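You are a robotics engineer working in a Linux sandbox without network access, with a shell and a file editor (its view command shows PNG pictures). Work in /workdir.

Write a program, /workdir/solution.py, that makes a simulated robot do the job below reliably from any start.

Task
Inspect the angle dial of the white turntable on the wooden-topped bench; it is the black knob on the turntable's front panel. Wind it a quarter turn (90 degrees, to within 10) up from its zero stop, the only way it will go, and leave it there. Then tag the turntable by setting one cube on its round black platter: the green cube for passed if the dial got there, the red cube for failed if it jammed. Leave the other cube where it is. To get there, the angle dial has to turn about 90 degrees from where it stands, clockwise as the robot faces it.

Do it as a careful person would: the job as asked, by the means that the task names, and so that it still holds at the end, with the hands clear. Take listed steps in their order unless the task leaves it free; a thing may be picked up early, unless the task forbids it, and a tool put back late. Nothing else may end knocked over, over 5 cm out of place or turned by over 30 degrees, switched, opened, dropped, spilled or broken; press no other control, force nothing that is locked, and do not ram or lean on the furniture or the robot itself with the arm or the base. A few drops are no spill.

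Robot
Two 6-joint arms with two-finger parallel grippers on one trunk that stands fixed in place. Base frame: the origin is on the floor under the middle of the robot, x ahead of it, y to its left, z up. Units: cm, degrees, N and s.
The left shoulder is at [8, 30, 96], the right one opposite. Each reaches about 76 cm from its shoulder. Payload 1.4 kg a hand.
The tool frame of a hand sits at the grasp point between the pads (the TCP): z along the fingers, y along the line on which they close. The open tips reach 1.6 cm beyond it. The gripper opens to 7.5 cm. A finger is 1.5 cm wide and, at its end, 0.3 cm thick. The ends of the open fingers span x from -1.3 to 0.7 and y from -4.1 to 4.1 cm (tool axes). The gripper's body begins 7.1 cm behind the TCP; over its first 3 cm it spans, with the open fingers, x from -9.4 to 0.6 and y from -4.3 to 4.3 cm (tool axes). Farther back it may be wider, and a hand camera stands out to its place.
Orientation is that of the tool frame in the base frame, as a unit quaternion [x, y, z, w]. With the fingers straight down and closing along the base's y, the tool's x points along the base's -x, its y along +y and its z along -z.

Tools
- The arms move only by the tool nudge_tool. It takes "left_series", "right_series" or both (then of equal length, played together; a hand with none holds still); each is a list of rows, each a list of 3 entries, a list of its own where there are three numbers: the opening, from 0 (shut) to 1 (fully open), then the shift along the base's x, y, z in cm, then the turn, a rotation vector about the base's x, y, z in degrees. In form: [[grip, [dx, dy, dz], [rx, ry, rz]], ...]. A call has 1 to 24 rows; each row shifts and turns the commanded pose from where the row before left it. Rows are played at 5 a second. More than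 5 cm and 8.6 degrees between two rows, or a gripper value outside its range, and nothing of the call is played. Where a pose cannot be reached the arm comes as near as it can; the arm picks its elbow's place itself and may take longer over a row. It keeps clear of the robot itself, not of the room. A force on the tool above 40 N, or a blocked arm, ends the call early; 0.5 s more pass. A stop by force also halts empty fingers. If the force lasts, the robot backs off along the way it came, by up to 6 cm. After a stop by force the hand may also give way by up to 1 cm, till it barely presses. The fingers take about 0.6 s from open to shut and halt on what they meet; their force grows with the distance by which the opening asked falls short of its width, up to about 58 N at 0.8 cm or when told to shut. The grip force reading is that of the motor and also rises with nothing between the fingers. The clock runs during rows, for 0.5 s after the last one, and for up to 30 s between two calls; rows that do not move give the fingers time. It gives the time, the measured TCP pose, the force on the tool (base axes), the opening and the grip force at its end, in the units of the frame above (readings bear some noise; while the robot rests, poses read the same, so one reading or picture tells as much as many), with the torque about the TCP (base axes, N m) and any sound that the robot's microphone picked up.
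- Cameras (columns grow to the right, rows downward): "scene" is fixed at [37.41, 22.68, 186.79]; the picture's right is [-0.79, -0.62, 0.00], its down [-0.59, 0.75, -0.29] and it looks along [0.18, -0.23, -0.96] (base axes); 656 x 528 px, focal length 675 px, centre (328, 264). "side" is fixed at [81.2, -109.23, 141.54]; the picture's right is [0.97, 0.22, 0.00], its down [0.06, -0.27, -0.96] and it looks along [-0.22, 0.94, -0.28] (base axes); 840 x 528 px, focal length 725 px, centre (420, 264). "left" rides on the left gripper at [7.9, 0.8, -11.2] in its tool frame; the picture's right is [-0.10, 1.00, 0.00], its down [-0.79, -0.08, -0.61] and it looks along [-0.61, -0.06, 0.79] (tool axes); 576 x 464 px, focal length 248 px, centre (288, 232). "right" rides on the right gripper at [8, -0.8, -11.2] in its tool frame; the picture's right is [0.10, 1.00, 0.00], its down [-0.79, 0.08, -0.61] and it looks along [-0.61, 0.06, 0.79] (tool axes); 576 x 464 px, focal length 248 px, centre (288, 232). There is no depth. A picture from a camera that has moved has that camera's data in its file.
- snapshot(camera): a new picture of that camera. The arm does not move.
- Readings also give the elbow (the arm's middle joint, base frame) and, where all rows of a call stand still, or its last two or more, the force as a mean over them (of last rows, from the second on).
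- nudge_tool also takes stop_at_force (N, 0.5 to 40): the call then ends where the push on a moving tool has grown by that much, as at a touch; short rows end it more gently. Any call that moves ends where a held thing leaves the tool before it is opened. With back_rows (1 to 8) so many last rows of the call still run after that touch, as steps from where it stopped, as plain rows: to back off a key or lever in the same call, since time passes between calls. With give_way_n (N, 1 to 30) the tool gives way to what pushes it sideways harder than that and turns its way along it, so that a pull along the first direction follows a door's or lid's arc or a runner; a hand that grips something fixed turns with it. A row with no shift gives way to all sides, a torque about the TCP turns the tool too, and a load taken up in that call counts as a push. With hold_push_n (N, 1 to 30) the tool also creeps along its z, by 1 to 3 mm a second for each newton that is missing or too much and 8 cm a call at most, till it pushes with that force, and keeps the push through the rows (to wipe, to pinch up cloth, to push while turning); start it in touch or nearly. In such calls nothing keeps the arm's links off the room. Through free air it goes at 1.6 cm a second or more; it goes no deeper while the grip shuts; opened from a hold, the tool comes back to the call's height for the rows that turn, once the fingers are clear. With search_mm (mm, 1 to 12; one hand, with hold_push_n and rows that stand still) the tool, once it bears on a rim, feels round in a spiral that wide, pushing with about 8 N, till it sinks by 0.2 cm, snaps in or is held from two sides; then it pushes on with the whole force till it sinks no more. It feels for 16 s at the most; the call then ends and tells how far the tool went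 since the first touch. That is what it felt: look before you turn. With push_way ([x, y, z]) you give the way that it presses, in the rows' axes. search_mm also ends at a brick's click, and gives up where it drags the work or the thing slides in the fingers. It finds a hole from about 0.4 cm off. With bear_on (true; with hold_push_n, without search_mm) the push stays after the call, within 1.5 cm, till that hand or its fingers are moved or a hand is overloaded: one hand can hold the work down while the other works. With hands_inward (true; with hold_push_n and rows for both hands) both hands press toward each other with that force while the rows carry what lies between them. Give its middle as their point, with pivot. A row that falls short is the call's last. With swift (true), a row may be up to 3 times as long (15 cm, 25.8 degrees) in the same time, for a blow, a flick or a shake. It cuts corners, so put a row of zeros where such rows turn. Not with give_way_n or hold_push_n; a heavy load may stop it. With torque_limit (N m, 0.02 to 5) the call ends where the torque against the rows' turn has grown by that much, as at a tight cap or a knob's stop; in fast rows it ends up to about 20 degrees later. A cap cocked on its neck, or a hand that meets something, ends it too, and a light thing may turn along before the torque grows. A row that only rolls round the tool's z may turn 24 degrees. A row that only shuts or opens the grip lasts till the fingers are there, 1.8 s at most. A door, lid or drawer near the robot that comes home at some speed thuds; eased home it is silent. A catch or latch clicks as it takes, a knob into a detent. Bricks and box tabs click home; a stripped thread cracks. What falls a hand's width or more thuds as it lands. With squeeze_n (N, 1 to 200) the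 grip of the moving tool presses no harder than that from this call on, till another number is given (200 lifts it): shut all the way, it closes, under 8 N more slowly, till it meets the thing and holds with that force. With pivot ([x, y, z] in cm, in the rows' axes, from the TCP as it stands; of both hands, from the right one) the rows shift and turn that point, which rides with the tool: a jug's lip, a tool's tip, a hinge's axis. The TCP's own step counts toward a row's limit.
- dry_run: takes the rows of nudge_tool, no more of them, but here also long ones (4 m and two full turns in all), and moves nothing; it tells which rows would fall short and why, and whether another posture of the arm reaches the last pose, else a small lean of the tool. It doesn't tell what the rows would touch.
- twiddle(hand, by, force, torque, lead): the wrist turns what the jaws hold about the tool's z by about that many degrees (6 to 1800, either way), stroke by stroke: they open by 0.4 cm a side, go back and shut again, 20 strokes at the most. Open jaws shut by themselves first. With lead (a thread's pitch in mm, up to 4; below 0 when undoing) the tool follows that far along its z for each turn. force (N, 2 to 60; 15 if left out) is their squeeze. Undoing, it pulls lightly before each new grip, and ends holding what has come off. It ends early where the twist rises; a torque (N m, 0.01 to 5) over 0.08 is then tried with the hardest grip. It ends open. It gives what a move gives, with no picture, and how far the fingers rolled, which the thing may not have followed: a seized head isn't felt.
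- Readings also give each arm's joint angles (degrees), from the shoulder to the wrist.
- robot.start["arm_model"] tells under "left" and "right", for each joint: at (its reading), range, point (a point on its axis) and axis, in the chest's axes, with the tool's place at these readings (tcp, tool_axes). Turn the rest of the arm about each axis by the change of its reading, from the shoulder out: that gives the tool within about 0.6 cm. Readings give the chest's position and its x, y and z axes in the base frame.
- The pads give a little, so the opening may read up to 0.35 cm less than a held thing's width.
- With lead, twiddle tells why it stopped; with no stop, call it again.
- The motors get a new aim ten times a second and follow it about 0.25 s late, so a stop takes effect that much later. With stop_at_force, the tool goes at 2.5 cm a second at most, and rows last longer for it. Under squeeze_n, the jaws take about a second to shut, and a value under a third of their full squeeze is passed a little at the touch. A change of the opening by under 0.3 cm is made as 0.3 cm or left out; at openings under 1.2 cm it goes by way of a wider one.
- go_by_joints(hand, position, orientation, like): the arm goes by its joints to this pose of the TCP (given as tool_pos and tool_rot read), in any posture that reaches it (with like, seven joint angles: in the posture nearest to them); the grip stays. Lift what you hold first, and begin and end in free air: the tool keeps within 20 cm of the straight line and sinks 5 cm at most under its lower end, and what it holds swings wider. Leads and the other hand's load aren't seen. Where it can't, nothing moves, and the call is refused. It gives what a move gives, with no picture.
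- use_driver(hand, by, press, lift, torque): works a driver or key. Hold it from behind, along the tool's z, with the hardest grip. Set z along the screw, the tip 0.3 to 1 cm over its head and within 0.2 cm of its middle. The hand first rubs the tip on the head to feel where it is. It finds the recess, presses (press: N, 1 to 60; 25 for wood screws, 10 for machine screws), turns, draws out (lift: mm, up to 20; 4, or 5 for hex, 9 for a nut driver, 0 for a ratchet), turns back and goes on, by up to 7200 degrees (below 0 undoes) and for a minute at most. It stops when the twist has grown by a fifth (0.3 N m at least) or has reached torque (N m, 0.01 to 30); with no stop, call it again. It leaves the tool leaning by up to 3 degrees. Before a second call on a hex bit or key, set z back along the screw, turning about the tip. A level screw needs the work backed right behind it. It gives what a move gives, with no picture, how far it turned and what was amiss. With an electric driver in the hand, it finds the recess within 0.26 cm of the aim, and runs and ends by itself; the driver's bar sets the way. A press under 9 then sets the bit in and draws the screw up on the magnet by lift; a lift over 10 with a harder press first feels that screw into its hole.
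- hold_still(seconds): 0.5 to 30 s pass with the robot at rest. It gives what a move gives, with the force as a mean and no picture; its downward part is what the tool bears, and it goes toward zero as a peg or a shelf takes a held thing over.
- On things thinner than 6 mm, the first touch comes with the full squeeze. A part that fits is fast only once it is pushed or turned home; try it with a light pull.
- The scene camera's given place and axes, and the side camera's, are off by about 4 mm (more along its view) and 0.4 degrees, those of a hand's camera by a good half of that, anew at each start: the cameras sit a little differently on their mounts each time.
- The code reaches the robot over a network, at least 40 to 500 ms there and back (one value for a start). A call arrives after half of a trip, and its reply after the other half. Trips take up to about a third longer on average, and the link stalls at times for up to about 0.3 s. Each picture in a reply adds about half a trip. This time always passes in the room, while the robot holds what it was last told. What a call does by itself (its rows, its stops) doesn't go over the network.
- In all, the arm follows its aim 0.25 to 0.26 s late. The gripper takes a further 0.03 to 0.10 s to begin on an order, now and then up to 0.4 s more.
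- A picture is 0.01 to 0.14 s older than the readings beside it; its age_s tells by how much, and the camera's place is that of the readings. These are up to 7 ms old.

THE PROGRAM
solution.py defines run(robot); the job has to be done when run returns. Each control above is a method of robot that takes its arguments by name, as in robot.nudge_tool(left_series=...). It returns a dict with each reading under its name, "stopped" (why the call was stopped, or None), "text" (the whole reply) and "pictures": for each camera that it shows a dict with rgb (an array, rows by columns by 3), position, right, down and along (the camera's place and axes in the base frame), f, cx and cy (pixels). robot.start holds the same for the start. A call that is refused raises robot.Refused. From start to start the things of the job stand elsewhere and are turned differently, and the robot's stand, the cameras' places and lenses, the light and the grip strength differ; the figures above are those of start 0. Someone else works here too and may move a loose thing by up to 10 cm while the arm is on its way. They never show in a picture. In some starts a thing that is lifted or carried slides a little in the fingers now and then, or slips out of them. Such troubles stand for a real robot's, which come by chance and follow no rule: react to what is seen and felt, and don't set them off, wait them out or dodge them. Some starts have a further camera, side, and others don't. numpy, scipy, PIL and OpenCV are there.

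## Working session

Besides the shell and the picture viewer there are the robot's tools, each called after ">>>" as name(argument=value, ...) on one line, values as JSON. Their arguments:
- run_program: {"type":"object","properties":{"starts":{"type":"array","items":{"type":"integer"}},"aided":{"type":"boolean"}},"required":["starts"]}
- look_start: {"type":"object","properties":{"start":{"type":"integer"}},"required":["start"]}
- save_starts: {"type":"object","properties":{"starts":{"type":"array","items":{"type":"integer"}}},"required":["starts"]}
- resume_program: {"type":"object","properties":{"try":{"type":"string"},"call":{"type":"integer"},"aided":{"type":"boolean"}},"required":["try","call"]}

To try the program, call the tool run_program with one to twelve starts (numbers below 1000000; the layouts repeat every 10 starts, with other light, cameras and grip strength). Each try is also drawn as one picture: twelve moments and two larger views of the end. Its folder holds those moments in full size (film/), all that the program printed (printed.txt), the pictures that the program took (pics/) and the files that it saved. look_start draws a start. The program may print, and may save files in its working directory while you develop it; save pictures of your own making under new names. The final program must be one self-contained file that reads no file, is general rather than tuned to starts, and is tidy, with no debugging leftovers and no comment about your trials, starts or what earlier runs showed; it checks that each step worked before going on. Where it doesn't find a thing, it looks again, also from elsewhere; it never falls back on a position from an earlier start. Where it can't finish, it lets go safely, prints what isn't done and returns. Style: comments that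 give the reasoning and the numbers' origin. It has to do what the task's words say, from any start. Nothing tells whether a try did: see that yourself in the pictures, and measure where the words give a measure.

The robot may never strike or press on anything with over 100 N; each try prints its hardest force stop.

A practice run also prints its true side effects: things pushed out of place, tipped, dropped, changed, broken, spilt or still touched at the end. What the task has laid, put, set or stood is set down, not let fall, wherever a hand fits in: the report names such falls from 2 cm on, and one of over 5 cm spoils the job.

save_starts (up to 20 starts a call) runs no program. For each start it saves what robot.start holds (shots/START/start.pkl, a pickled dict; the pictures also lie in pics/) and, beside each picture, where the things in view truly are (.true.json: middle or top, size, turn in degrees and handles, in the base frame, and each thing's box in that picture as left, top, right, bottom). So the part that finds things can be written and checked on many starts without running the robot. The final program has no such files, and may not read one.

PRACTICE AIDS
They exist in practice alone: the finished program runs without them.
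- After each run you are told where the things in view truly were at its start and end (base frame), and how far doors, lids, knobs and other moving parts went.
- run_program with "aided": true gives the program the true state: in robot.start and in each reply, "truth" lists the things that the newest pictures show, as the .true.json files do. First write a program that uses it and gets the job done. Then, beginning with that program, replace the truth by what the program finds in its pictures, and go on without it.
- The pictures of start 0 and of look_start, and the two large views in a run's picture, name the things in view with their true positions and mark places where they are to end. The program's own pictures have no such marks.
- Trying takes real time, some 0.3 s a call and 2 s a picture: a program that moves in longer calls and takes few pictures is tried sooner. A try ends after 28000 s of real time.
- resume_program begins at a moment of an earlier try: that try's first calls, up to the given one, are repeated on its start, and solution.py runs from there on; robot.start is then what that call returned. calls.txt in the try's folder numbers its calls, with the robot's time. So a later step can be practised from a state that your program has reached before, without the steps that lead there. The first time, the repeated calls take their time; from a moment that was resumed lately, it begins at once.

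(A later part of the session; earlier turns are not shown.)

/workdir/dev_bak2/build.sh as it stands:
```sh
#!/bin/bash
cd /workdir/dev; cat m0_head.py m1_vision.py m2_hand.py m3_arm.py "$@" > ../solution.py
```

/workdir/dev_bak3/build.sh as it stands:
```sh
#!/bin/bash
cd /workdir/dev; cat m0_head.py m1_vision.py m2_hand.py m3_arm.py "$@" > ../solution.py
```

```bash
cd /workdir && cat dev/build.sh && dev/build.sh && wc -l solution.py && awk 'length>120' solution.py | head; grep -n "note(\|DBG\|truth\|open(" solution.py | head; python3 -c "import ast;ast.parse(open('solution.py').read())" && echo ok; diff final_v1.py solution.py
```

```text
#!/bin/bash
# build.sh extras... : debug build;  build.sh (no args): final build
cd /workdir/dev
if [ $# -eq 0 ]; then cat m[0-9]_*.py | grep -vE '^\s*note\(|#DBG$' > ../solution.py
else cat m[0-9]_*.py dbg.py "$@" > ../solution.py; fi
python3 -m py_compile ../solution.py
1396 solution.py
ok
636a637,642
>     def within_reach(self, pose):
>         """The pose, drawn toward the shoulder as far as it takes to keep the elbow bent by 10 degrees."""
>         shifts = np.arange(0, 6, 0.1)[:, None] * unit((self.foot - pose.p) * [1, 1, 0])
>         q = self.joints(pose.p + shifts, np.tile(pose.R, (len(shifts), 1, 1)))
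>         return pose.shifted(shifts[np.argmax(q[:, 2] > self.straight + 10)])
> 
757c763,764
<             if self.reply["stopped"]:
---
>             # A row that is out of reach ends the call too, though that does not count as a stop.
>             if self.reply["stopped"] or "out of reach" in self.reply["text"]:
759c766
<                 return self.reply["stopped"]
---
>                 return self.reply["stopped"] or "a joint is at its end"
774,775c781,782
<         return self.play([pose.nudged(-self.error).nudged(share * lead) for pose, share in zip(poses, shares)],
<                          **options)
---
>         aims = [pose.nudged(-self.error).nudged(share * lead) for pose, share in zip(poses, shares)]
>         return self.play([self.chain.within_reach(aim) for aim in aims], **options)
```

```bash
cd /workdir && sed -n 1,470p solution.py
```

```text
"""Inspect the turntable's angle dial, then tag the turntable with a cube.

Units are cm, degrees, N and s.
"""
import collections
import itertools

import cv2
import numpy as np
from scipy import ndimage
from scipy.optimize import least_squares
from scipy.spatial.transform import Rotation

# The turntable, measured in rectified pictures. Its frame has the origin on the bench top
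# under the platter's axis, x from the front panel to the back, y to the left and z up.
PLATTER_RADIUS, PLATTER_TOP = 10.8, 8.3
HOUSING = ((-13.6, 11.5), (-12.5, 12.5), (0.0, 6.8))
PLATE = ((-10.2, 8.5), (-15.0, 15.0), (0.0, 0.3))      # the mounting plate under the housing
PANEL_X = -13.6
PANEL = ((-11.8, 11.8), (0.9, 6.3))            # the blue field: y and z
DISPLAY = ((-4.82, 2.65), (2.25, 4.62))        # the black window in it
KNOB = np.array([-15.2, 7.8, 3.1])             # middle of the knob's head
KNOB_RADIUS, KNOB_FACE_X = 1.38, -15.65
BUTTON = np.array([-13.8, -8.7, 3.8])
TURNTABLE = [(x, y, z) for x in (-16.5, 13) for half, z in ((15.5, 0), (13, PLATTER_TOP))
             for y in (-half, half)]           # a hull round all of it, with its mounting plate
EDGE_X = -20.0                                 # it is screwed down this far behind the bench's edge
WORK = ((EDGE_X, 16.0), (-70.0, 22.0))         # behind this part of the bench and left of it, tall things stand
TALLEST = 9.0                                  # within it, no loose thing is higher
CUBE = 5.0

UP = np.array([0.0, 0.0, 1.0])


class Trouble(Exception):
    """A step that did not work out."""


# ---------------------------------------------------------------- geometry

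def turn(vector):
    """Rotation matrix of a rotation vector in degrees."""
    return Rotation.from_rotvec(vector, degrees=True).as_matrix()


def turn_between(start, end):
    """Rotation vector, in degrees, that takes one set of axes to another."""
    return Rotation.from_matrix(end @ start.T).as_rotvec(degrees=True)


def heading(vector):
    return float(np.degrees(np.arctan2(vector[1], vector[0])))


def wrap(angle, period=360.0):
    return (angle + period / 2) % period - period / 2


def length(vector):
    return np.linalg.norm(vector, axis=-1)


def unit(vector):
    return vector / (length(vector)[..., None] + 1e-12)


class Pose:
    """A frame: its origin p and its axes, the columns of R."""

    def __init__(self, p=(0, 0, 0), R=np.eye(3)):
        self.p, self.R = np.array(p, float), np.array(R, float)

    def __matmul__(self, other):
        return Pose(self.p + self.R @ other.p, self.R @ other.R)

    def inverse(self):
        return Pose(-self.R.T @ self.p, self.R.T)

    def out(self, points):
        """Points of this frame, given in the frame that it stands in."""
        return np.asarray(points, float) @ self.R.T + self.p

    def into(self, points):
        return (np.asarray(points, float) - self.p) @ self.R

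    def shifted(self, shift):
        return Pose(self.p + shift, self.R)

    def nudged(self, step):
        """Shifted by step[:3] and turned about its own origin by step[3:]."""
        return Pose(self.p + step[:3], turn(step[3:]) @ self.R)

    def step_to(self, other):
        return np.r_[other.p - self.p, turn_between(self.R, other.R)]


def upright(p, yaw):
    return Pose(p, turn(yaw * UP))


def hand_axes(yaw, pitch):
    """Tool axes for level jaws whose fingers point along yaw and dip by pitch."""
    return turn(yaw * UP) @ turn([0, 90.0 + pitch, 0])


# ---------------------------------------------------------------- pictures

class View:
    """A picture with its camera. The pose's axes are the picture's right, down and along."""

    def __init__(self, picture):
        self.rgb = np.asarray(picture["rgb"], np.float32)
        axes = np.column_stack([picture[k] for k in ("right", "down", "along")])
        self.pose = Pose(picture["position"], Rotation.from_matrix(axes).as_matrix())
        self.f = picture["f"]
        self.centre = np.array([picture["cx"], picture["cy"]]) - 0.5   # as an array index
        self.shape = self.rgb.shape[:2]
        self.grey = self.rgb.mean(axis=2)

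    def balance(self, mask):
        """Take out the colour cast, given a part of the picture that shows grey or white."""
        if mask.sum() > 50:
            tint = np.median(cv2.blur(self.rgb, (5, 5))[mask], axis=0) + 1.0
            self.rgb = self.rgb * (tint.mean() / tint)
        return self

    def project(self, points, pose=None):
        local = (pose or self.pose).into(points)
        return self.centre + self.f * local[..., :2] / np.maximum(local[..., 2:], 0.5)

    def ray(self, pixel):
        return self.pose.R @ unit(np.r_[(np.asarray(pixel) - self.centre) / self.f, 1.0])

    def at_height(self, pixel, z):
        ray = self.ray(pixel)
        return self.pose.p + ray * (z - self.pose.p[2]) / ray[2]

    def holds(self, pixels, border=1.0):
        return np.all((pixels >= border) & (pixels <= np.array(self.shape[::-1]) - 1 - border), axis=-1)

    def outline(self, points, pose=None):
        """Mask of the convex body with these corners."""
        pixels = np.clip(self.project(points, pose), -4000, 4000)
        mask = np.zeros(self.shape, np.uint8)
        cv2.fillConvexPoly(mask, cv2.convexHull(np.int32(np.round(pixels * 16))), 1, shift=4)
        return mask > 0

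    def colour(self, name):
        """An image that is above 0 on this paint, and linear in the channels so that edges stay put.

        The cubes have about 1.7 (green) and 3 (red) times as much of their own colour as of any
        other, the panel 1.6 times as much blue as red. The wood, the reddest thing besides, has
        up to 1.4. The factors lie in between, and the 3 keeps the grain of black things out.
        """
        red, green, blue = cv2.GaussianBlur(self.rgb, (0, 0), 0.7).transpose(2, 0, 1)
        return {"red": red - 1.7 * green, "green": green - 1.15 * np.maximum(red, blue),
                "blue": blue - 1.25 * red}[name] - 3.0


def sample(image, pixels, order=1):
    return ndimage.map_coordinates(image, [pixels[..., 1], pixels[..., 0]], order=order, mode="nearest")


def find_edges(view, image, pose, points, tangents, outward, reach, least):
    """Seek, across each model edge, the steepest rise of the image in the outward direction.

    Gives the pixels found, the edges' normals in the picture, and which rise by at least `least`.
    """
    pixels = view.project(points, pose)
    normals = unit(view.project(points + 0.01 * tangents, pose) - pixels)[:, ::-1] * [1, -1]
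    normals *= np.sign(np.sum((view.project(points + 0.01 * outward, pose) - pixels) * normals, axis=1))[:, None]
    offsets = np.arange(-reach - 1.0, reach + 1.01, 0.25)
    probes = pixels[:, None] + offsets[None, :, None] * normals[:, None]
    sideways = normals[:, None, ::-1] * [1, -1]
    profile = sum(sample(image, probes + k * sideways) for k in (-1, 0, 1)) / 3
    rise = ndimage.gaussian_filter1d(profile[:, 8:] - profile[:, :-8], 2.0, axis=1)   # over 2 pixels
    best = rise.argmax(axis=1)
    found = pixels + offsets[4:-4][best][:, None] * normals
    good = (rise.max(axis=1) > least) & (best > 0) & (best < rise.shape[1] - 1) & view.holds(found, 2)
    return found, normals, good


def fit_edges(view, pose_of, guess, spread, edges_of, reaches):
    """Move the camera until the model's edges lie on the picture's.

    pose_of(x) is the camera in the model's frame, and x stays near the guess within `spread`.
    edges_of(pose) lists (image, least rise, points, tangents, outward directions).
    Gives x and, for each entry of that list, the share of its points that lie on an edge.
    """
    x = guess = np.array(guess, float)
    for reach in reaches:
        pose = pose_of(x)
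        groups = edges_of(pose)
        hits = [find_edges(view, image, pose, *edge, reach, least) for image, least, *edge in groups]
        found, normals, good = (np.concatenate(part) for part in zip(*hits))
        points = np.concatenate([group[2] for group in groups])
        if good.sum() < 12:
            return x, np.zeros(len(groups))

        def misses(x):
            return np.sum((view.project(points, pose_of(x)) - found) * normals, axis=1)

        # Cauchy weights let hidden or mistaken edge points drop out.
        for scale in np.array([1.0, 0.6, 0.35, 0.25]) * reach:
            weight = good / np.sqrt(1 + (misses(x) / scale) ** 2)
            x = least_squares(lambda x: np.r_[weight * misses(x), (x - guess) / spread], x, max_nfev=4).x
    on_edge = np.split(good & (abs(misses(x)) < 1.2), np.cumsum([len(group[2]) for group in groups])[:-1])
    return x, np.array([part.mean() if len(part) else 0.0 for part in on_edge])


def circle(centre, radius, first, second, count):
    """Points, tangents and outward directions of a circle in the plane of two axes."""
    angles = np.linspace(0, 2 * np.pi, count, endpoint=False)[:, None]
    outward = np.cos(angles) * first + np.sin(angles) * second
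    return centre + radius * outward, np.cos(angles) * second - np.sin(angles) * first, outward


def plan_grid(frame, xs, ys, z):
    x, y = np.meshgrid(xs, ys, indexing="ij")
    return frame.out(np.stack([x, y, np.full_like(x, z)], axis=-1))


# ---------------------------------------------------------------- the turntable from afar

RIM = circle(np.zeros(3), PLATTER_RADIUS, *np.eye(3)[:2], 120)


def fit_platter(view, guess, reaches):
    """The middle of the platter's top near the guess, and the share of its rim that bears this out."""
    inside = view.outline(guess + 0.9 * RIM[0])
    if not inside.any():
        return guess, 0.0
    # Capping the brightness keeps the edge of the platter's shadow from passing for its rim.
    black = np.median(view.grey[inside])
    capped = np.minimum(cv2.medianBlur(view.grey, 3), 2.0 * black)
    middle, share = fit_edges(view, lambda x: view.pose.shifted(-x), guess, 10.0,
                              lambda pose: [(capped, 0.2 * black, *RIM)], reaches)
    return middle, share[0]


def find_turntable(view, work_height, least=0.45):
    """The turntable's frame from a picture taken from above, or None.

    At least that share of the platter's rim must be borne out by the picture.
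    """
    # On any level plane the platter shows as a dark circle with a light surround. Its size there
    # tells its height: radii of 9 to 13 cm cover about 17 cm above and below the plane.
    cell = 0.5
    xs, ys = np.arange(-40.0, 120.0, cell), np.arange(-110.0, 110.0, cell)
    grid = plan_grid(Pose(), xs, ys, work_height)
    pixels = view.project(grid)
    shade = np.log(cv2.GaussianBlur(view.grey, (0, 0), 0.8) + 6.0)     # the 6 calms the grain in black
    plan = np.where(view.holds(pixels), sample(shade, pixels), np.nan)
    ring = circle(0, 1, np.array([1, 0]), np.array([0, 1]), 36)[2]
    best = (0.0, None, None)
    for radius in np.arange(9.0, 13.1, 0.5):
        score = 0
        for way in ring:
            outside, inside = (np.roll(plan, -np.rint(way * r / cell).astype(int), (0, 1))
                               for r in (radius + 0.5, radius - 0.7))
            score = score + np.nan_to_num(np.clip(outside - inside, -0.8, 0.8)) / len(ring)
        peak = np.unravel_index(score.argmax(), score.shape)
        if score[peak] > best[0]:
            best = (score[peak], grid[peak], radius)
    score, middle, radius = best
    if score < 0.35:
        return None
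    middle, share = fit_platter(view, view.pose.p + (middle - view.pose.p) * PLATTER_RADIUS / radius, (7, 4, 3, 2))
    if share < least:
        return None

    # The housing's edges run two ways, at right angles: the commonest edge direction around the
    # platter gives the yaw but for quarter turns.
    steps = np.arange(-19.0, 19.0, 0.15)
    around = plan_grid(Pose(middle - PLATTER_TOP * UP), steps, steps, HOUSING[2][1])
    pixels = view.project(around)
    dx, dy = (ndimage.gaussian_filter(sample(shade, pixels), 1.5, order=o) for o in ((1, 0), (0, 1)))
    clear = view.holds(pixels, 6) & (length(around[..., :2] - middle[:2]) > PLATTER_RADIUS + 1.8)
    votes = np.histogram(np.degrees(np.arctan2(dy, dx))[clear] % 90, 360, (0, 90),
                         weights=np.minimum(np.hypot(dx, dy), 0.08)[clear] ** 2)[0]
    yaw = (ndimage.gaussian_filter1d(votes, 6, mode="wrap").argmax() + 0.5) / 4

    # The robot, whose stand reaches 16 cm ahead, is in front of the bench's edge. Where that
    # leaves two ways round, the dark knob tells the front.
    frames = [upright(middle - PLATTER_TOP * UP, yaw + k * 90) for k in range(4)]
    frames = [frame for frame in frames if frame.into([0, 0, 0])[0] < EDGE_X - 16]
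    head = circle(KNOB, 0.7, *np.eye(3)[1:], 8)[0]
    return min(frames, key=lambda frame: sample(shade, view.project(frame.out(head))).mean(), default=None)


# ---------------------------------------------------------------- cubes

CORNERS = np.array(list(itertools.product((-0.5, 0.5), repeat=3)))


def cube_edges(image, camera):
    """The outline of a cube for a camera in the cube's frame, in the form that fit_edges takes."""
    half = CUBE / 2
    faces = [sign * axis for axis in np.eye(3) for sign in (1, -1)]
    points, tangents, outward = [], [], []
    for seen, hidden in itertools.product(faces, faces):
        if seen @ hidden == 0 and camera.p @ seen > half >= camera.p @ hidden:
            tangent, middle = np.cross(seen, hidden), (seen + hidden) * (half - 0.07)   # rounded edges
            count = 1 + int(16 * length(np.cross(tangent, unit(camera.p - middle))))
            along = ((np.arange(count)[:, None] + 0.5) / count - 0.5) * 0.84 * CUBE
            points.append(middle + along * tangent)
            tangents.append(np.tile(tangent, (len(along), 1)))
            outward.append(np.tile(seen + hidden, (len(along), 1)))
    return [(image, 4.0, *map(np.concatenate, (points, tangents, outward)))]


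def patches(mask, least):
    count, labels, stats, centres = cv2.connectedComponentsWithStats(mask.astype(np.uint8))
    return [(labels == k, centres[k]) for k in range(1, count) if stats[k, cv2.CC_STAT_AREA] >= least]


def share_of(part, whole):
    return (part & whole).sum() / max(whole.sum(), 1)


def support_height(table, point):
    """Height of what a cube with its middle over this point stands on."""
    x, y, _ = table.into(point)
    if np.hypot(x, y) < PLATTER_RADIUS:
        return table.p[2] + PLATTER_TOP
    if HOUSING[0][0] < x < HOUSING[0][1] and HOUSING[1][0] < y < HOUSING[1][1]:
        return table.p[2] + HOUSING[2][1]
    return table.p[2]


def fit_cube(view, paint, patch, guess, spread, reaches):
    """The cube's pose near the guess that best explains this patch, and how well (0: not at all)."""
    x, share = fit_edges(view, lambda x: guess.nudged(x).inverse() @ view.pose, np.zeros(6), np.array(spread),
                         lambda pose: cube_edges(-paint, pose), reaches)
    cube = guess.nudged(x)
    outline = view.outline(cube.out(CORNERS * CUBE))
    # Shaded or hidden faces may miss the colour, but hardly any of it may lie outside the outline.
    return share[0] * (share_of(outline, patch) > 0.92 and share_of(patch, outline) > 0.5), cube


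def find_cube(view, table, colour):
    """From above: the cube of this colour, standing on the bench or the turntable, or None."""
    paint = view.colour(colour)
    best = (0.6, None)
    for patch, pixel in patches(paint > 0, 60):
        for level in table.p[2] + np.array([0.0, HOUSING[2][1], PLATTER_TOP]):
            middle = view.at_height(pixel, level + CUBE / 2)
            if abs(support_height(table, middle) - level) > 0.1 or not in_reach(table, middle):
                continue
            if not 0.3 < patch.sum() / (1 + view.outline(middle + CORNERS * CUBE).sum()) < 2.0:
                continue
            for yaw in (0, 30, 60):
                # The height is left a little free, so that the outline's size does not bend the yaw.
                share, cube = fit_cube(view, paint, patch, upright(middle, yaw), (3, 3, 1, 0.1, 0.1, 30), (7, 4, 3, 2))
                if share > best[0] and abs(cube.p[2] - middle[2]) < 5:
                    best = (share, upright(view.at_height(view.project(cube.p), middle[2]), heading(cube.R[:, 0])))
    return best[1]


def in_reach(table, point):
    """Whether this point is over the part of the bench where the job's things can be."""
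    x, y, _ = table.into(point)
    return EDGE_X - 1 < x < WORK[0][1] and WORK[1][0] < y < WORK[1][1]


def sight_cube(view, colour, guess, within):
    """From a hand: the cube of this colour within so many cm of the guess, or None.

    Its known size tells how far away it is, so this needs no trust in the hand's height.
    """
    paint = view.colour(colour)
    best = (0.6, None)
    for patch, pixel in patches(paint > 0, 300):
        sized = Pose(view.pose.p + 20 * view.ray(pixel), guess.R)
        for _ in range(2):
            scale = np.sqrt(view.outline(sized.out(CORNERS * CUBE)).sum() / patch.sum())
            sized = Pose(view.pose.p + scale * (sized.p - view.pose.p), guess.R)
        for start in (guess, sized):
            if length(start.p - guess.p) < within + 3:
                share, cube = fit_cube(view, paint, patch, start, (2, 2, 2, 1.5, 1.5, 4), (14, 8, 4, 3, 2))
                if share > best[0] and length(cube.p - guess.p) < within:
                    best = (share, cube)
    return best[1]


# ---------------------------------------------------------------- what a hand's camera sees

# In the tool's frame: a patch of the grey gripper body, and a finger's outline (two outer edges
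# and the inner one, with y counted from the pad), measured in the hand camera's picture.
BODY = np.array([(0.6, y, z) for y in (-2, 2) for z in (-7.3, -9.5)])
FINGER = np.array([[(0.65, 0.22, 1.3), (0.65, 0.7, -1.4)], [(0.65, 0.7, -1.4), (0.65, 2.27, -5.0)],
                   [(-0.55, 0.0, 1.55), (-4.4, 0.0, -3.9)]])


def locate_by_fingers(view, mount, width):
    """The camera's true place on the hand, and the share of the fingers' outline that bears it out."""
    shares = np.linspace(0.08, 0.92, 12)[:, None]
    edges = [((a + shares * (b - a) + [0, width / 2, 0]) * [1, side, 1], np.tile((b - a) * [1, side, 1], (12, 1)),
              np.tile([0.0, way * side, 0.0], (12, 1)))
             for side in (-1, 1) for (a, b), way in zip(FINGER, (1, 1, -1))]
    group = (np.log(view.grey + 6.0), 0.1, *map(np.concatenate, zip(*edges)))
    x, share = fit_edges(view, mount.nudged, np.zeros(6), np.repeat([0.4, 0.3], 3), lambda pose: [group],
                         (12, 7, 4, 2))
    return mount.nudged(x), share[0]


def rectangle(x, spans, step):
    """Points, tangents and outward directions along the sides of a rectangle on the panel."""
    sides = []
    for across, along in ((1, 2), (2, 1)):
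        low, high = spans[along - 1]
        for edge, sign in zip(spans[across - 1], (-1, 1)):
            for value in np.arange(low + 0.35, high - 0.3, step):
                point = np.array([x, 0.0, 0.0])
                point[[across, along]] = edge, value
                sides.append((point, np.eye(3)[along], sign * np.eye(3)[across]))
    return [np.array(part) for part in zip(*sides)]


def locate_by_panel(view, camera):
    """The camera's true pose in the turntable's frame, given a guess at it; None if unsure."""
    corners = np.array([(PANEL_X, y, z) for y in PANEL[0] for z in PANEL[1]])
    expected = view.outline(corners, camera)
    if expected.sum() < 1500:
        return None
    blue = cv2.morphologyEx(np.uint8(view.colour("blue") > 0), cv2.MORPH_OPEN, np.ones((3, 3), np.uint8))
    border, window = rectangle(PANEL_X, PANEL, 0.4), rectangle(PANEL_X, DISPLAY, 0.4)
    spread = np.array([2.0, 2.0, 2.0, 5.0, 5.0, 5.0])

    # The hand may be 6 degrees and 2 cm from where it is read, which is up to 60 pixels. So a
    # second guess comes from sliding the expected field over the blue in the picture.
    slide = 60
    left, top, width, height = cv2.boundingRect(np.uint8(expected))
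    padded = np.pad(np.float32(blue), slide)[top:top + height + 2 * slide, left:left + width + 2 * slide]
    match = cv2.matchTemplate(padded, np.float32(expected[top:top + height, left:left + width]), cv2.TM_CCORR)
    shift = np.array(cv2.minMaxLoc(match)[3]) - slide
    middle = view.project(corners.mean(axis=0), camera)
    seen, due = (camera.R @ view.pose.R.T @ view.ray(pixel) for pixel in (middle + shift, middle))
    guesses = [np.zeros(6), np.r_[np.zeros(3), np.degrees(np.cross(seen, due))]]

    # A third one from the blue pieces there, joined and filled so that no lettering confuses it.
    near = view.outline(corners, camera.nudged(guesses[1]))
    pieces = [piece for piece, _ in patches(blue, 100) if share_of(near, piece) > 0.5]
    if pieces:
        field = np.zeros(view.shape, np.float32)
        cv2.fillConvexPoly(field, cv2.convexHull(cv2.findNonZero(np.uint8(np.any(pieces, axis=0)))), 1.0)
        guesses.append(fit_edges(view, camera.nudged, guesses[1], spread,
                                 lambda pose: [(-field, 0.3, *border)], (24, 12, 6))[0])

    # The field ends at the white housing, the black window and the knob at the blue.
    red, blueness = view.rgb[..., 0], view.rgb[..., 2] - view.rgb[..., 0]

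    def edges(pose):
        return [(red, 6.0, *border), (blueness, 5.0, *window), (blueness, 4.0, *knob_outline(pose))]

    fits = [fit_edges(view, camera.nudged, guess, spread, edges, reaches)
            for guess in guesses for reaches in ((4, 2.5, 2), (9, 5, 3, 2))]
    x, share = max(fits, key=lambda fit: fit[1].sum())
    # Seen from the side, the knob stands before the wood and adds little.
    return camera.nudged(x) if share[:2].min() > 0.3 and share.sum() > 1.55 else None


def knob_outline(camera):
    """The outline of the knob's head: a ring of 1.0 cm radius with a round rim about it."""
    rim = 0.38
    points, tangents, outward = circle(KNOB, KNOB_RADIUS - rim, *np.eye(3)[1:], 30)
    normals = unit(np.cross(tangents, points - camera.p))
    normals *= np.sign(np.sum(normals * outward, axis=1))[:, None]
    return points + rim * normals, tangents, normals
```

```bash
cd /workdir && sed -n 470,930p solution.py
```

```text
def read_pointer(view, camera):
    """The knob's white mark in degrees clockwise from the top, or None if it is not plain to see."""
    cell = 0.03
    right, up = np.meshgrid(*[np.arange(-1.35, 1.35, cell)] * 2)
    points = np.stack([np.full_like(up, KNOB_FACE_X), KNOB[1] - right, KNOB[2] + up], axis=-1)
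    face = sample(view.grey, view.project(points, camera), order=3)
    inside = np.hypot(right, up) < 1.25
    black, white = np.median(face[inside]), np.percentile(face[inside], 98.5)
    if white < 1.45 * black + 5:
        return None
    marks = [mark for mark, _ in patches(inside & (face > (black + white) / 2), 0.1 / cell ** 2)]
    for mark in sorted(marks, key=lambda mark: -face[mark].mean()):
        spots = np.column_stack([up[mark], right[mark]])
        weights = face[mark] - (black + white) / 2
        middle = np.average(spots, axis=0, weights=weights)
        spreads, axes = np.linalg.eigh(np.cov(spots.T, aweights=weights))
        # The mark runs from 0.3 to 1.2 cm out and is 0.2 cm wide. Where it lies and how it lies
        # are two readings of its angle; a glint on the rim lies across the radius and fails this.
        where, how = heading(middle), heading(axes[:, 1])
        gap = wrap(how - where, 180.0)
        if 0.5 < length(middle) < 1.0 and spreads[1] > 4 * spreads[0] and abs(gap) < 14:
            return where + 0.6 * gap
    return None


# ---------------------------------------------------------------- room and clearance

class Block:
    """An upright box, with its plan rounded out by a radius (so also a cylinder)."""

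    def __init__(self, frame, xs, ys, zs, radius=0.0):
        spans = np.array([xs, ys, zs], float)
        self.frame = Pose(frame.out(spans.mean(axis=1)), frame.R)
        self.half, self.radius = (spans[:, 1] - spans[:, 0]) / 2, radius

    def corners(self):
        return self.frame.out(2 * CORNERS * (self.half + [self.radius, self.radius, 0]))

    def distance(self, points):
        over = abs(self.frame.into(points)) - self.half
        x, y, z = over[..., 0], over[..., 1], over[..., 2]
        plan = np.hypot(np.maximum(x, 0), np.maximum(y, 0)) + np.minimum(np.maximum(x, y), 0) - self.radius
        return np.hypot(np.maximum(plan, 0), np.maximum(z, 0)) + np.minimum(np.maximum(plan, z), 0)


def cube_block(cube):
    return Block(cube, *[(-CUBE / 2, CUBE / 2)] * 3)


def stand_blocks(chest):
    """The plate that the arms stand on, and the pole behind them."""
    return [Block(Pose(chest), (-7, 16), (-42, 42), (-14, -7)), Block(Pose(chest), (-4, -4), (0, 0), (-7, 120), 3.0)]


def fixed_blocks(table):
    """The bench, the turntable with its knob and button, and all that lies outside the work."""
    return [Block(table, (EDGE_X, 80), (-200, 200), (-100, 0)),
            Block(table, *HOUSING),
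            Block(table, (0, 0), (0, 0), (0, PLATTER_TOP), PLATTER_RADIUS + 0.2),
            Block(table, (KNOB_FACE_X, PANEL_X), *[(c - KNOB_RADIUS, c + KNOB_RADIUS) for c in KNOB[1:]]),
            Block(table, (-14.2, PANEL_X), *[(c - 1.0, c + 1.0) for c in BUTTON[1:]]),
            Block(table, (-12, 80), (WORK[1][1], 200), (0, 80)),
            Block(table, (WORK[0][1], 80), (-200, 200), (0, 80))]


def find_things(view, table, known):
    """Blocks round whatever stands on the bench's wood, outside the mask of what is known."""
    cell = 0.5
    xs, ys = np.arange(EDGE_X + 1.5, WORK[0][1], cell), np.arange(*WORK[1], cell)
    foot = view.project(plan_grid(table, xs, ys, 0.0))
    seen = view.holds(foot) & ~sample(known, foot, 0)
    if seen.sum() < 500:
        return []
    # Shade changes the wood's brightness, but hardly its tint. Grey is 0.23 off that tint.
    logs = np.log(cv2.GaussianBlur(view.rgb, (0, 0), 1.0) + 6.0)
    logs -= [np.median(sample(logs[..., k], foot)[seen]) for k in range(3)]
    odd = (length(logs[..., ::2] - logs[..., 1:2]) > 0.14) | (logs.mean(axis=2) < -1.0)
    odd = ndimage.binary_opening(odd & ~known, np.ones((7, 7)))              # cords and slivers drop out

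    # A thing can only be so high over a spot if it covers that whole upright line in the picture.
    blocks, standing = [], seen & sample(odd, foot, 0)
    for low, high in ((2.0, 5.0), (5.0, TALLEST)):
        for z in np.linspace(0, low, 6):
            pixels = view.project(plan_grid(table, xs, ys, z))
            standing &= sample(odd | known, pixels, 0) | ~view.holds(pixels)
        for patch, _ in patches(standing, 8):
            rows, columns = np.nonzero(patch)
            middle, size, yaw = cv2.minAreaRect(np.float32(np.column_stack([xs[rows], ys[columns]])))
            spans = [(-side / 2 - cell, side / 2 + cell) for side in size]
            blocks.append(Block(table @ upright((*middle, 0), yaw), *spans, (0, high)))
    return blocks


def hand_balls(width, camera_y):
    """Balls (x, y, z, radius in the tool's frame) that cover a hand opened to this width.

    The sizes are from the gripper's description and from side views of it.
    """
    balls = []
    # Each finger is a wedge: z, how far it reaches toward -x there, and how thick it is.
    for z, back, thick in ((1.6, -0.9, 0.3), (0.6, -1.7, 0.5), (-0.5, -2.6, 0.75), (-1.6, -3.6, 1.05),
                           (-2.9, -4.8, 1.45), (-4.3, -6.4, 1.9), (-5.7, -9.6, 2.3)):
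        for x, side in itertools.product((0.65, back / 2, back), (-1, 1)):
            balls.append((x, side * (width / 2 + thick), z, 0.0))
    for x, y in itertools.product((0.6, -4.5, -9.6), (-4.8, -2.4, 0, 2.4, 4.8)):
        balls += [(x, y, -6.5, 0.0), (x, y, -9.0, 0.0)]
    balls += [(-4.45, 0, z, 3.0) for z in (-11, -14, -17)]
    balls += [(x, camera_y, -12.3, 0.7) for x in (0, 2, 4, 6)] + [(8.4, camera_y, -12.1, 1.6)]
    return np.array(balls)


def stack(poses):
    return np.array([pose.p for pose in poses]), np.array([pose.R for pose in poses])


def line(start, end, step=1.5, twist=4.0):
    """Poses along the straight way, without the first."""
    whole = start.step_to(end)
    count = int(np.ceil(max(length(whole[:3]) / step, length(whole[3:]) / twist, 1e-6)))
    return [start.nudged(whole * (k + 1) / count) for k in range(count)]


class Chain:
    """The kinematics of one arm, for many poses at once.

    Its joints are: the swing about the upright axis, three bends in that plane, the wrist's
    swing out of it, and the roll.
    """

    def __init__(self, model, chest):
        points, axes = np.array(model["point"]), np.array(model["axis"])
        self.foot = chest + [*points[0, :2], points[1, 2]]
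        self.out = length(points[1, :2] - points[0, :2])
        upper, fore = points[3] - points[1], points[4] - points[3]
        wrist = points[5] + axes[5] * ((points[6] - points[5]) @ axes[5])
        self.links = np.array([length(upper), length(fore), length(wrist - points[4])])
        self.tool = np.array(model["tool_axes"]) @ (model["tcp"] - wrist)
        self.straight = model["at"][3] - np.degrees(np.arccos(unit(upper) @ unit(fore)))
        ranges = np.array(model["range"])[[0, 1, 3, 4, 5, 6]]
        ranges[0] = np.sort(ranges[0] * axes[0, 2])
        ranges[2, 0] = self.straight
        ranges[4] -= 90.0                     # it reads 90 with the hand in the arm's plane
        self.ranges = ranges

    def joints(self, p, R):
        wrist = p - R @ self.tool - self.foot
        swing = np.arctan2(wrist[:, 1], wrist[:, 0])
        rest = Rotation.from_rotvec(-swing[:, None] * UP).as_matrix() @ R
        last = np.arctan2(rest[:, 0, 2], rest[:, 2, 2])
        out = np.hypot(wrist[:, 0], wrist[:, 1]) - self.out - self.links[2] * np.sin(last)
        up = wrist[:, 2] - self.links[2] * np.cos(last)
        a, b = self.links[:2]
        cosine = (out ** 2 + up ** 2 - a * a - b * b) / (2 * a * b)
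        bend = np.arccos(np.clip(cosine, -1, 1))
        shoulder = np.arctan2(out, up) - np.arctan2(b * np.sin(bend), a + b * np.cos(bend))
        bend -= np.maximum(cosine - 1, 0)     # out of reach shows as an elbow beyond straight
        q = np.degrees(np.column_stack([swing, shoulder, bend, last - shoulder - bend,
                                        -np.arcsin(np.clip(rest[:, 1, 2], -1, 1)),
                                        np.arctan2(rest[:, 1, 0], rest[:, 1, 1])]))
        return wrap(q + [0, 0, self.straight, -self.straight, 0, 0])

    def slack(self, q):
        """Degrees left to the nearest end of a joint's range, or to a straight elbow."""
        return np.minimum(q - self.ranges[:, 0], self.ranges[:, 1] - q).min(axis=-1)

    def within_reach(self, pose):
        """The pose, drawn toward the shoulder as far as it takes to keep the elbow bent by 10 degrees."""
        shifts = np.arange(0, 6, 0.1)[:, None] * unit((self.foot - pose.p) * [1, 1, 0])
        q = self.joints(pose.p + shifts, np.tile(pose.R, (len(shifts), 1, 1)))
        return pose.shifted(shifts[np.argmax(q[:, 2] > self.straight + 10)])

    def place(self, q):
        """The tool's place and axes, and the shoulder, elbow, wrist bend and wrist swing."""
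        swing = np.radians(q[:, 0])
        ahead = np.column_stack([np.cos(swing), np.sin(swing), 0 * swing])
        leans = np.cumsum(q[:, 1:4], axis=1) - [0, self.straight, 0]
        knots = [self.foot + self.out * ahead]
        for link, lean in zip(self.links, np.radians(leans.T)[..., None]):
            knots.append(knots[-1] + link * (np.sin(lean) * ahead + np.cos(lean) * UP))
        R = (Rotation.from_euler("ZYX", np.column_stack([q[:, 0], leans[:, 2], q[:, 4]]), degrees=True)
             * Rotation.from_rotvec(q[:, 5:] * UP, degrees=True)).as_matrix()
        return knots[-1] + R @ self.tool, R, knots

    def balls(self, q, hand):
        """Middles (pose, ball, 3) and radii of balls that cover the hand and the arm."""
        p, R, (shoulder, elbow, bend, wrist) = self.place(q)
        motor = wrist + 6.0 * unit(np.cross(wrist - bend, np.cross(UP, shoulder - self.foot)))
        links = [elbow + share * (end - elbow) for end in (shoulder, bend) for share in (0.33, 0.67)]
        links += [elbow, bend, wrist, motor]
        middles = np.concatenate([p[:, None] + hand[:, :3] @ R.transpose(0, 2, 1), np.stack(links, axis=1)], axis=1)
        return middles, np.r_[hand[:, 3], 4.5, 4.5, 4.5, 4.5, 6.0, 4.5, 4.5, 3.8]

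    def clearance(self, q, hand, blocks):
        middles, radii = self.balls(q, hand)
        return np.min([(block.distance(middles) - radii).min(axis=1) for block in blocks], axis=0)


# ---------------------------------------------------------------- moving an arm

JAW_GAP = 7.5
ROOM = 4.0      # clearance on free ways: the hand may be 2 cm and 6 degrees from where it is read
LAG = 3.5       # a free arm rests within 1.5 cm of its aim; at 3 to 7 N a cm, more is still short of a force stop


class Arm:
    """One arm. Its poses are true ones: the reading plus what the hand's camera found it to be off."""

    def __init__(self, robot, side):
        self.robot, self.side = robot, side
        self.chain = Chain(robot.start["arm_model"][side], np.array(robot.start["chest position"]))
        self.take(robot.start)
        self.aim = self.read
        self.error = np.zeros(6)
        self.grip = 1.0
        self.held = None        # a cube's pose in the tool's frame
        self.given_mount = self.mount = self.read.inverse() @ View(robot.start["pictures"][side]).pose
        self.mount_share = 0.75

    def take(self, reply):
        self.reply = reply
        self.read = Pose(self.reading("tool_pos"), Rotation.from_quat(self.reading("tool_rot")).as_matrix())

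    def reading(self, name):
        return np.array(self.reply[f"{self.side}_{name}"])

    @property
    def pose(self):
        return self.read.nudged(self.error)

    @property
    def width(self):
        return float(self.reading("gripper_width"))

    @property
    def q(self):
        return self.chain.joints(*stack([self.pose]))[0]

    def holding(self):
        if self.grip > 0 or self.width < CUBE - 1.0:
            self.held = None
        return self.held is not None

    def hand(self, width=None):
        return hand_balls(self.grip * JAW_GAP if width is None else width, self.mount.p[1])

    def blocks(self):
        """This arm as an obstacle for the other one."""
        middles, radii = self.chain.balls(self.q[None], self.hand()[::5])
        return [Block(Pose(p), (0, 0), (0, 0), (-r - 1, r + 1), r + 1) for p, r in zip(middles[0], radii)]

    def hides(self, view):
        """Mask of what this arm may hide in a picture."""
        mask = np.zeros(view.shape, np.uint8)
        middles, radii = self.chain.balls(self.q[None], self.hand(JAW_GAP))
        for middle, radius in zip(middles[0], radii + 3.0):
            pixel = np.clip(view.project(middle), -4000, 4000)
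            cv2.circle(mask, tuple(map(int, pixel)), int(view.f * radius / length(middle - view.pose.p)), 1, -1)
        return mask > 0

    def hides_from_own(self, view):
        """Mask of what the open hand hides in its own camera's picture."""
        hand = self.hand()
        return ndimage.binary_dilation(view.outline(hand[hand[:, 3] == 0, :3], self.mount), iterations=6)

    def look(self):
        """A picture from this hand, posed where its camera is believed to be."""
        view = View(self.robot.snapshot(camera=self.side)["pictures"][self.side])
        view.balance(view.outline(BODY, self.mount))
        if self.grip > 0.5:
            mount, share = locate_by_fingers(view, self.given_mount, self.width)
            if share > self.mount_share:
                self.mount, self.mount_share = mount, share
        view.pose = self.pose @ self.mount
        return view

    def found_at(self, camera):
        """Take this as the camera's true pose, unless that is more off than a hand can be."""
        error = self.read.step_to(camera @ self.mount.inverse())
        credible = length(error[:3]) < 5.5 and length(error[3:]) < 12
        if credible:
            self.error = error
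        return credible

    def play(self, aims, **options):
        """Send the aims as rows. Gives why the arm stopped early, or None."""
        aims = [aim for a, b in zip([self.aim] + aims, aims) for aim in line(a, b, 4.5, 8.0)]
        for first in range(0, len(aims), 24):
            part = aims[first:first + 24]
            steps = [a.step_to(b) for a, b in zip([self.aim] + part, part)]
            rows = [[self.grip, step[:3].tolist(), step[3:].tolist()] for step in steps]
            self.take(self.robot.nudge_tool(**{f"{self.side}_series": rows}, **options))
            # A row that is out of reach ends the call too, though that does not count as a stop.
            if self.reply["stopped"] or "out of reach" in self.reply["text"]:
                self.aim = self.read
                return self.reply["stopped"] or "a joint is at its end"
            self.aim = part[-1]
            if length(self.aim.p - self.read.p) > LAG:
                return "it is held back"
        return None

    def follow(self, poses, keep_lead=True, **options):
        """Go through true poses.

        The soft joints rest some millimetres short of their aim. On a short way that lead stays
        as it is; over a long one it means nothing any more and is faded out.
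        """
        lead = self.read.step_to(self.aim)
        lead /= max(1.0, length(lead[:3]) / 1.5, length(lead[3:]) / 6.0)      # more would be pressing on something
        shares = np.ones(len(poses)) if keep_lead else np.linspace(1, 0, len(poses) + 1)[1:]
        aims = [pose.nudged(-self.error).nudged(share * lead) for pose, share in zip(poses, shares)]
        return self.play([self.chain.within_reach(aim) for aim in aims], **options)

    def move(self, goal, step=1.5, twist=4.0, **options):
        return self.follow(line(self.pose, goal, step, twist), **options)

    def settle(self, goal, within=0.15):
        """Go to the goal and add what the arm falls short to its aim, a few times at most."""
        for _ in range(5):
            short = self.pose.step_to(goal)
            if length(short[:3]) < within and length(short[3:]) < 1.5:
                break
            stopped = self.move(goal, 0.8, 3.0)
            if stopped:
                return stopped
        return "it falls short" if length(goal.p - self.pose.p) > within + 0.5 else None

    def jaws(self, width, **options):
        """Open or shut to this width. Gives the width that the fingers got to."""
        self.grip = float(np.clip(width / JAW_GAP, 0, 1))
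        self.play([self.aim], **options)
        return self.width

    def strain(self, poses, width, blocks, held=None, spare=-0.2):
        """A cost for going through these poses: 0 with room enough, infinite with less than `spare`."""
        q = self.chain.joints(*stack(poses))
        slack = self.chain.slack(q).min()
        if slack < 8:
            return np.inf
        hand = self.hand(width)
        hand[:, 3] += 0.05 * np.minimum(length(hand[:, :3]), 15)     # the hand's lean is unsure by 3 degrees
        if held:
            hand = np.vstack([hand, np.pad(held.out(CORNERS * CUBE), ((0, 0), (0, 1)))])
        room = self.chain.clearance(q, hand, blocks).min()
        return 0.5 * max(28 - slack, 0) + 30 * max(1.2 - room, 0) if room > spare else np.inf

    def route(self, goal, blocks):
        """Joint angles along a clear way to the goal's: straight, or by the best of many detours."""
        start, hand = self.q, self.hand()
        chance = np.random.default_rng(0)
        shares = np.linspace(0, 1, 16)[:, None]
        ends = self.chain.clearance(np.array([start, goal]), hand, blocks)
        best = (-np.inf, None)
        for spread in [0] + [8] * 40 + [16] * 60 + [30] * 100:
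            via = start + chance.uniform(0.1, 0.9) * (goal - start) + spread * chance.normal(size=6)
            q = np.vstack([start + shares * (via - start), via + shares[1:] * (goal - via)])
            if spread and self.chain.slack(via) < 10:
                continue
            # Near its ends a way can be no clearer than they are.
            gone = np.r_[0, np.cumsum(length(np.diff(q, axis=0)))]
            due = np.minimum(ROOM, np.minimum(ends[0] + 0.03 * gone, ends[1] + 0.03 * (gone[-1] - gone)))
            lack = np.max(due - self.chain.clearance(q, hand, blocks))
            worth = -gone[-1] - 200 * max(lack - 0.1, 0)
            if worth > best[0] and lack < ROOM / 2:
                best = (worth, q)
            if lack < 0.1 and spread == 0:
                break
        return best[1]

    def travel(self, goal, blocks):
        """Go a long way through free air, to a pose or to joint angles."""
        if isinstance(goal, Pose):
            goal = self.chain.joints(*stack([goal]))[0]
        q = self.route(goal, blocks)
        if q is None:
            raise Trouble(f"no clear way for the {self.side} arm")
        # Rows of 3 cm and 6 degrees at most, shorter at both ends so that the arm does not jerk.
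        p, R, _ = self.chain.place(q)
        twists = np.degrees(Rotation.from_matrix(R[1:] @ R[:-1].transpose(0, 2, 1)).magnitude())
        gone = np.r_[0, np.cumsum(np.maximum(length(np.diff(p, axis=0)) / 3.0, twists / 6.0) + 1e-6)]
        ramp = (1 + np.arange(int(gone[-1]) + 3)) / 3
        rows = np.minimum(np.minimum(ramp, ramp[::-1]), 1.0)
        marks = np.cumsum(rows) / rows.sum() * gone[-1]
        p, R, _ = self.chain.place(np.column_stack([np.interp(marks, gone, joint) for joint in q.T]))
        stopped = self.follow([Pose(*pose) for pose in zip(p, R)], keep_lead=False)
        if stopped:
            raise Trouble(f"the {self.side} arm was stopped on its way: {stopped}")


# ---------------------------------------------------------------- poses for the job

# Drawn back over its own base, an arm is out of the other's way and hides little of the bench.
REST = np.array([0.0, -25.0, 118.0, 70.0, 0.0, 0.0])
# Raised, the hand is no farther out than it starts, and its camera overlooks the bench.
RAISED = np.array([0.0, -5.0, 72.0, 78.0, 0.0, 0.0])

DIAL_GOAL, DIAL_TOLERANCE = 90.0, 10.0
KNOB_GAP = 4.2         # 0.7 cm of play on either side of the knob
# Squeeze (N) and torque limit (N m) of a light turn and of a firm one. A dial that stands both
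# is jammed. The firm one is still about a third of what fingers can put on a knob of this size.
EFFORTS = ((10.0, 0.2), (20.0, 0.3))


def dial_pose(table, roll, back=0.0, tilt=20.0):
    """The hand at the knob, rolled about the knob's axis and drawn back along the fingers.

    The fingers dip by 20 degrees so that the camera under them clears the bench's edge. The
    point (-0.4, 0, 0.65) of the pads takes the head, which keeps the tips 0.6 cm off the panel.
    """
    R = turn([roll, 0, 0]) @ hand_axes(0, tilt)
    return table @ Pose(KNOB - R @ [-0.4, 0, 0.65] - back * R[:, 2], R)


# The TCP takes the cube a little short of its middle and above it. The fingertips still pass
# the middle, but the hand reaches farther and its camera hangs higher.
SHORT, RISE = 0.8, 0.7
STANDOFF = 10.0
CLEAR = 4.2            # of a carried cube over the platter; a stretched arm sags by up to 1.7 cm unread
CUBE_SQUEEZE = 30.0
PITCHES = range(12, 61, 4)

Plan = collections.namedtuple("Plan", "arm colour cube width grasp top hover place")


def clear_of(pose, by):
    """Drawn up and back, 20 degrees steeper than the fingers dip.

    Any steeper, and the cube would drop out of the hand camera's picture.
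    """
    return pose.shifted(-by * pose.R @ turn([0, 20, 0]) @ UP)


def way_down(pose):
    return [clear_of(pose, by) for by in np.linspace(STANDOFF, 0, 5)]


def hand_at(middle, yaw, pitch):
    """The hand that holds a cube with its middle here."""
    return Pose(upright(middle, yaw).out([-SHORT, 0, RISE]), hand_axes(yaw, pitch))


def grasps(cube):
    """Ways to take a cube by two upright faces: how far askew, the fingers' dip, and the pose.

    Jaws that shut askew turn the cube square and push it away by up to 1 cm, so they go deeper.
    """
    for side, askew, pitch in itertools.product(range(4), (0, 12, -12, 24, -24), PITCHES):
        yaw = heading(cube.R[:, 0]) + 90 * side + askew
        yield abs(askew), pitch, hand_at(upright(cube.p, yaw).out([abs(askew) / 24, 0, 0]), yaw, pitch)


def placings(table, foot):
    """Ways to set a cube on the platter: how far off its middle, the fingers' dip, and the pose."""
    middle = table.out([0, 0, PLATTER_TOP + CUBE / 2])
    ahead = unit((middle - foot) * [1, 1, 0])
    for off, aside, pitch in itertools.product(np.arange(0, 6.6, 0.5), (0, 12, -12), PITCHES):
        yield off, pitch, hand_at(middle - off * ahead, heading(ahead) + aside, pitch)


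def in_jaws(hand, cube):
```

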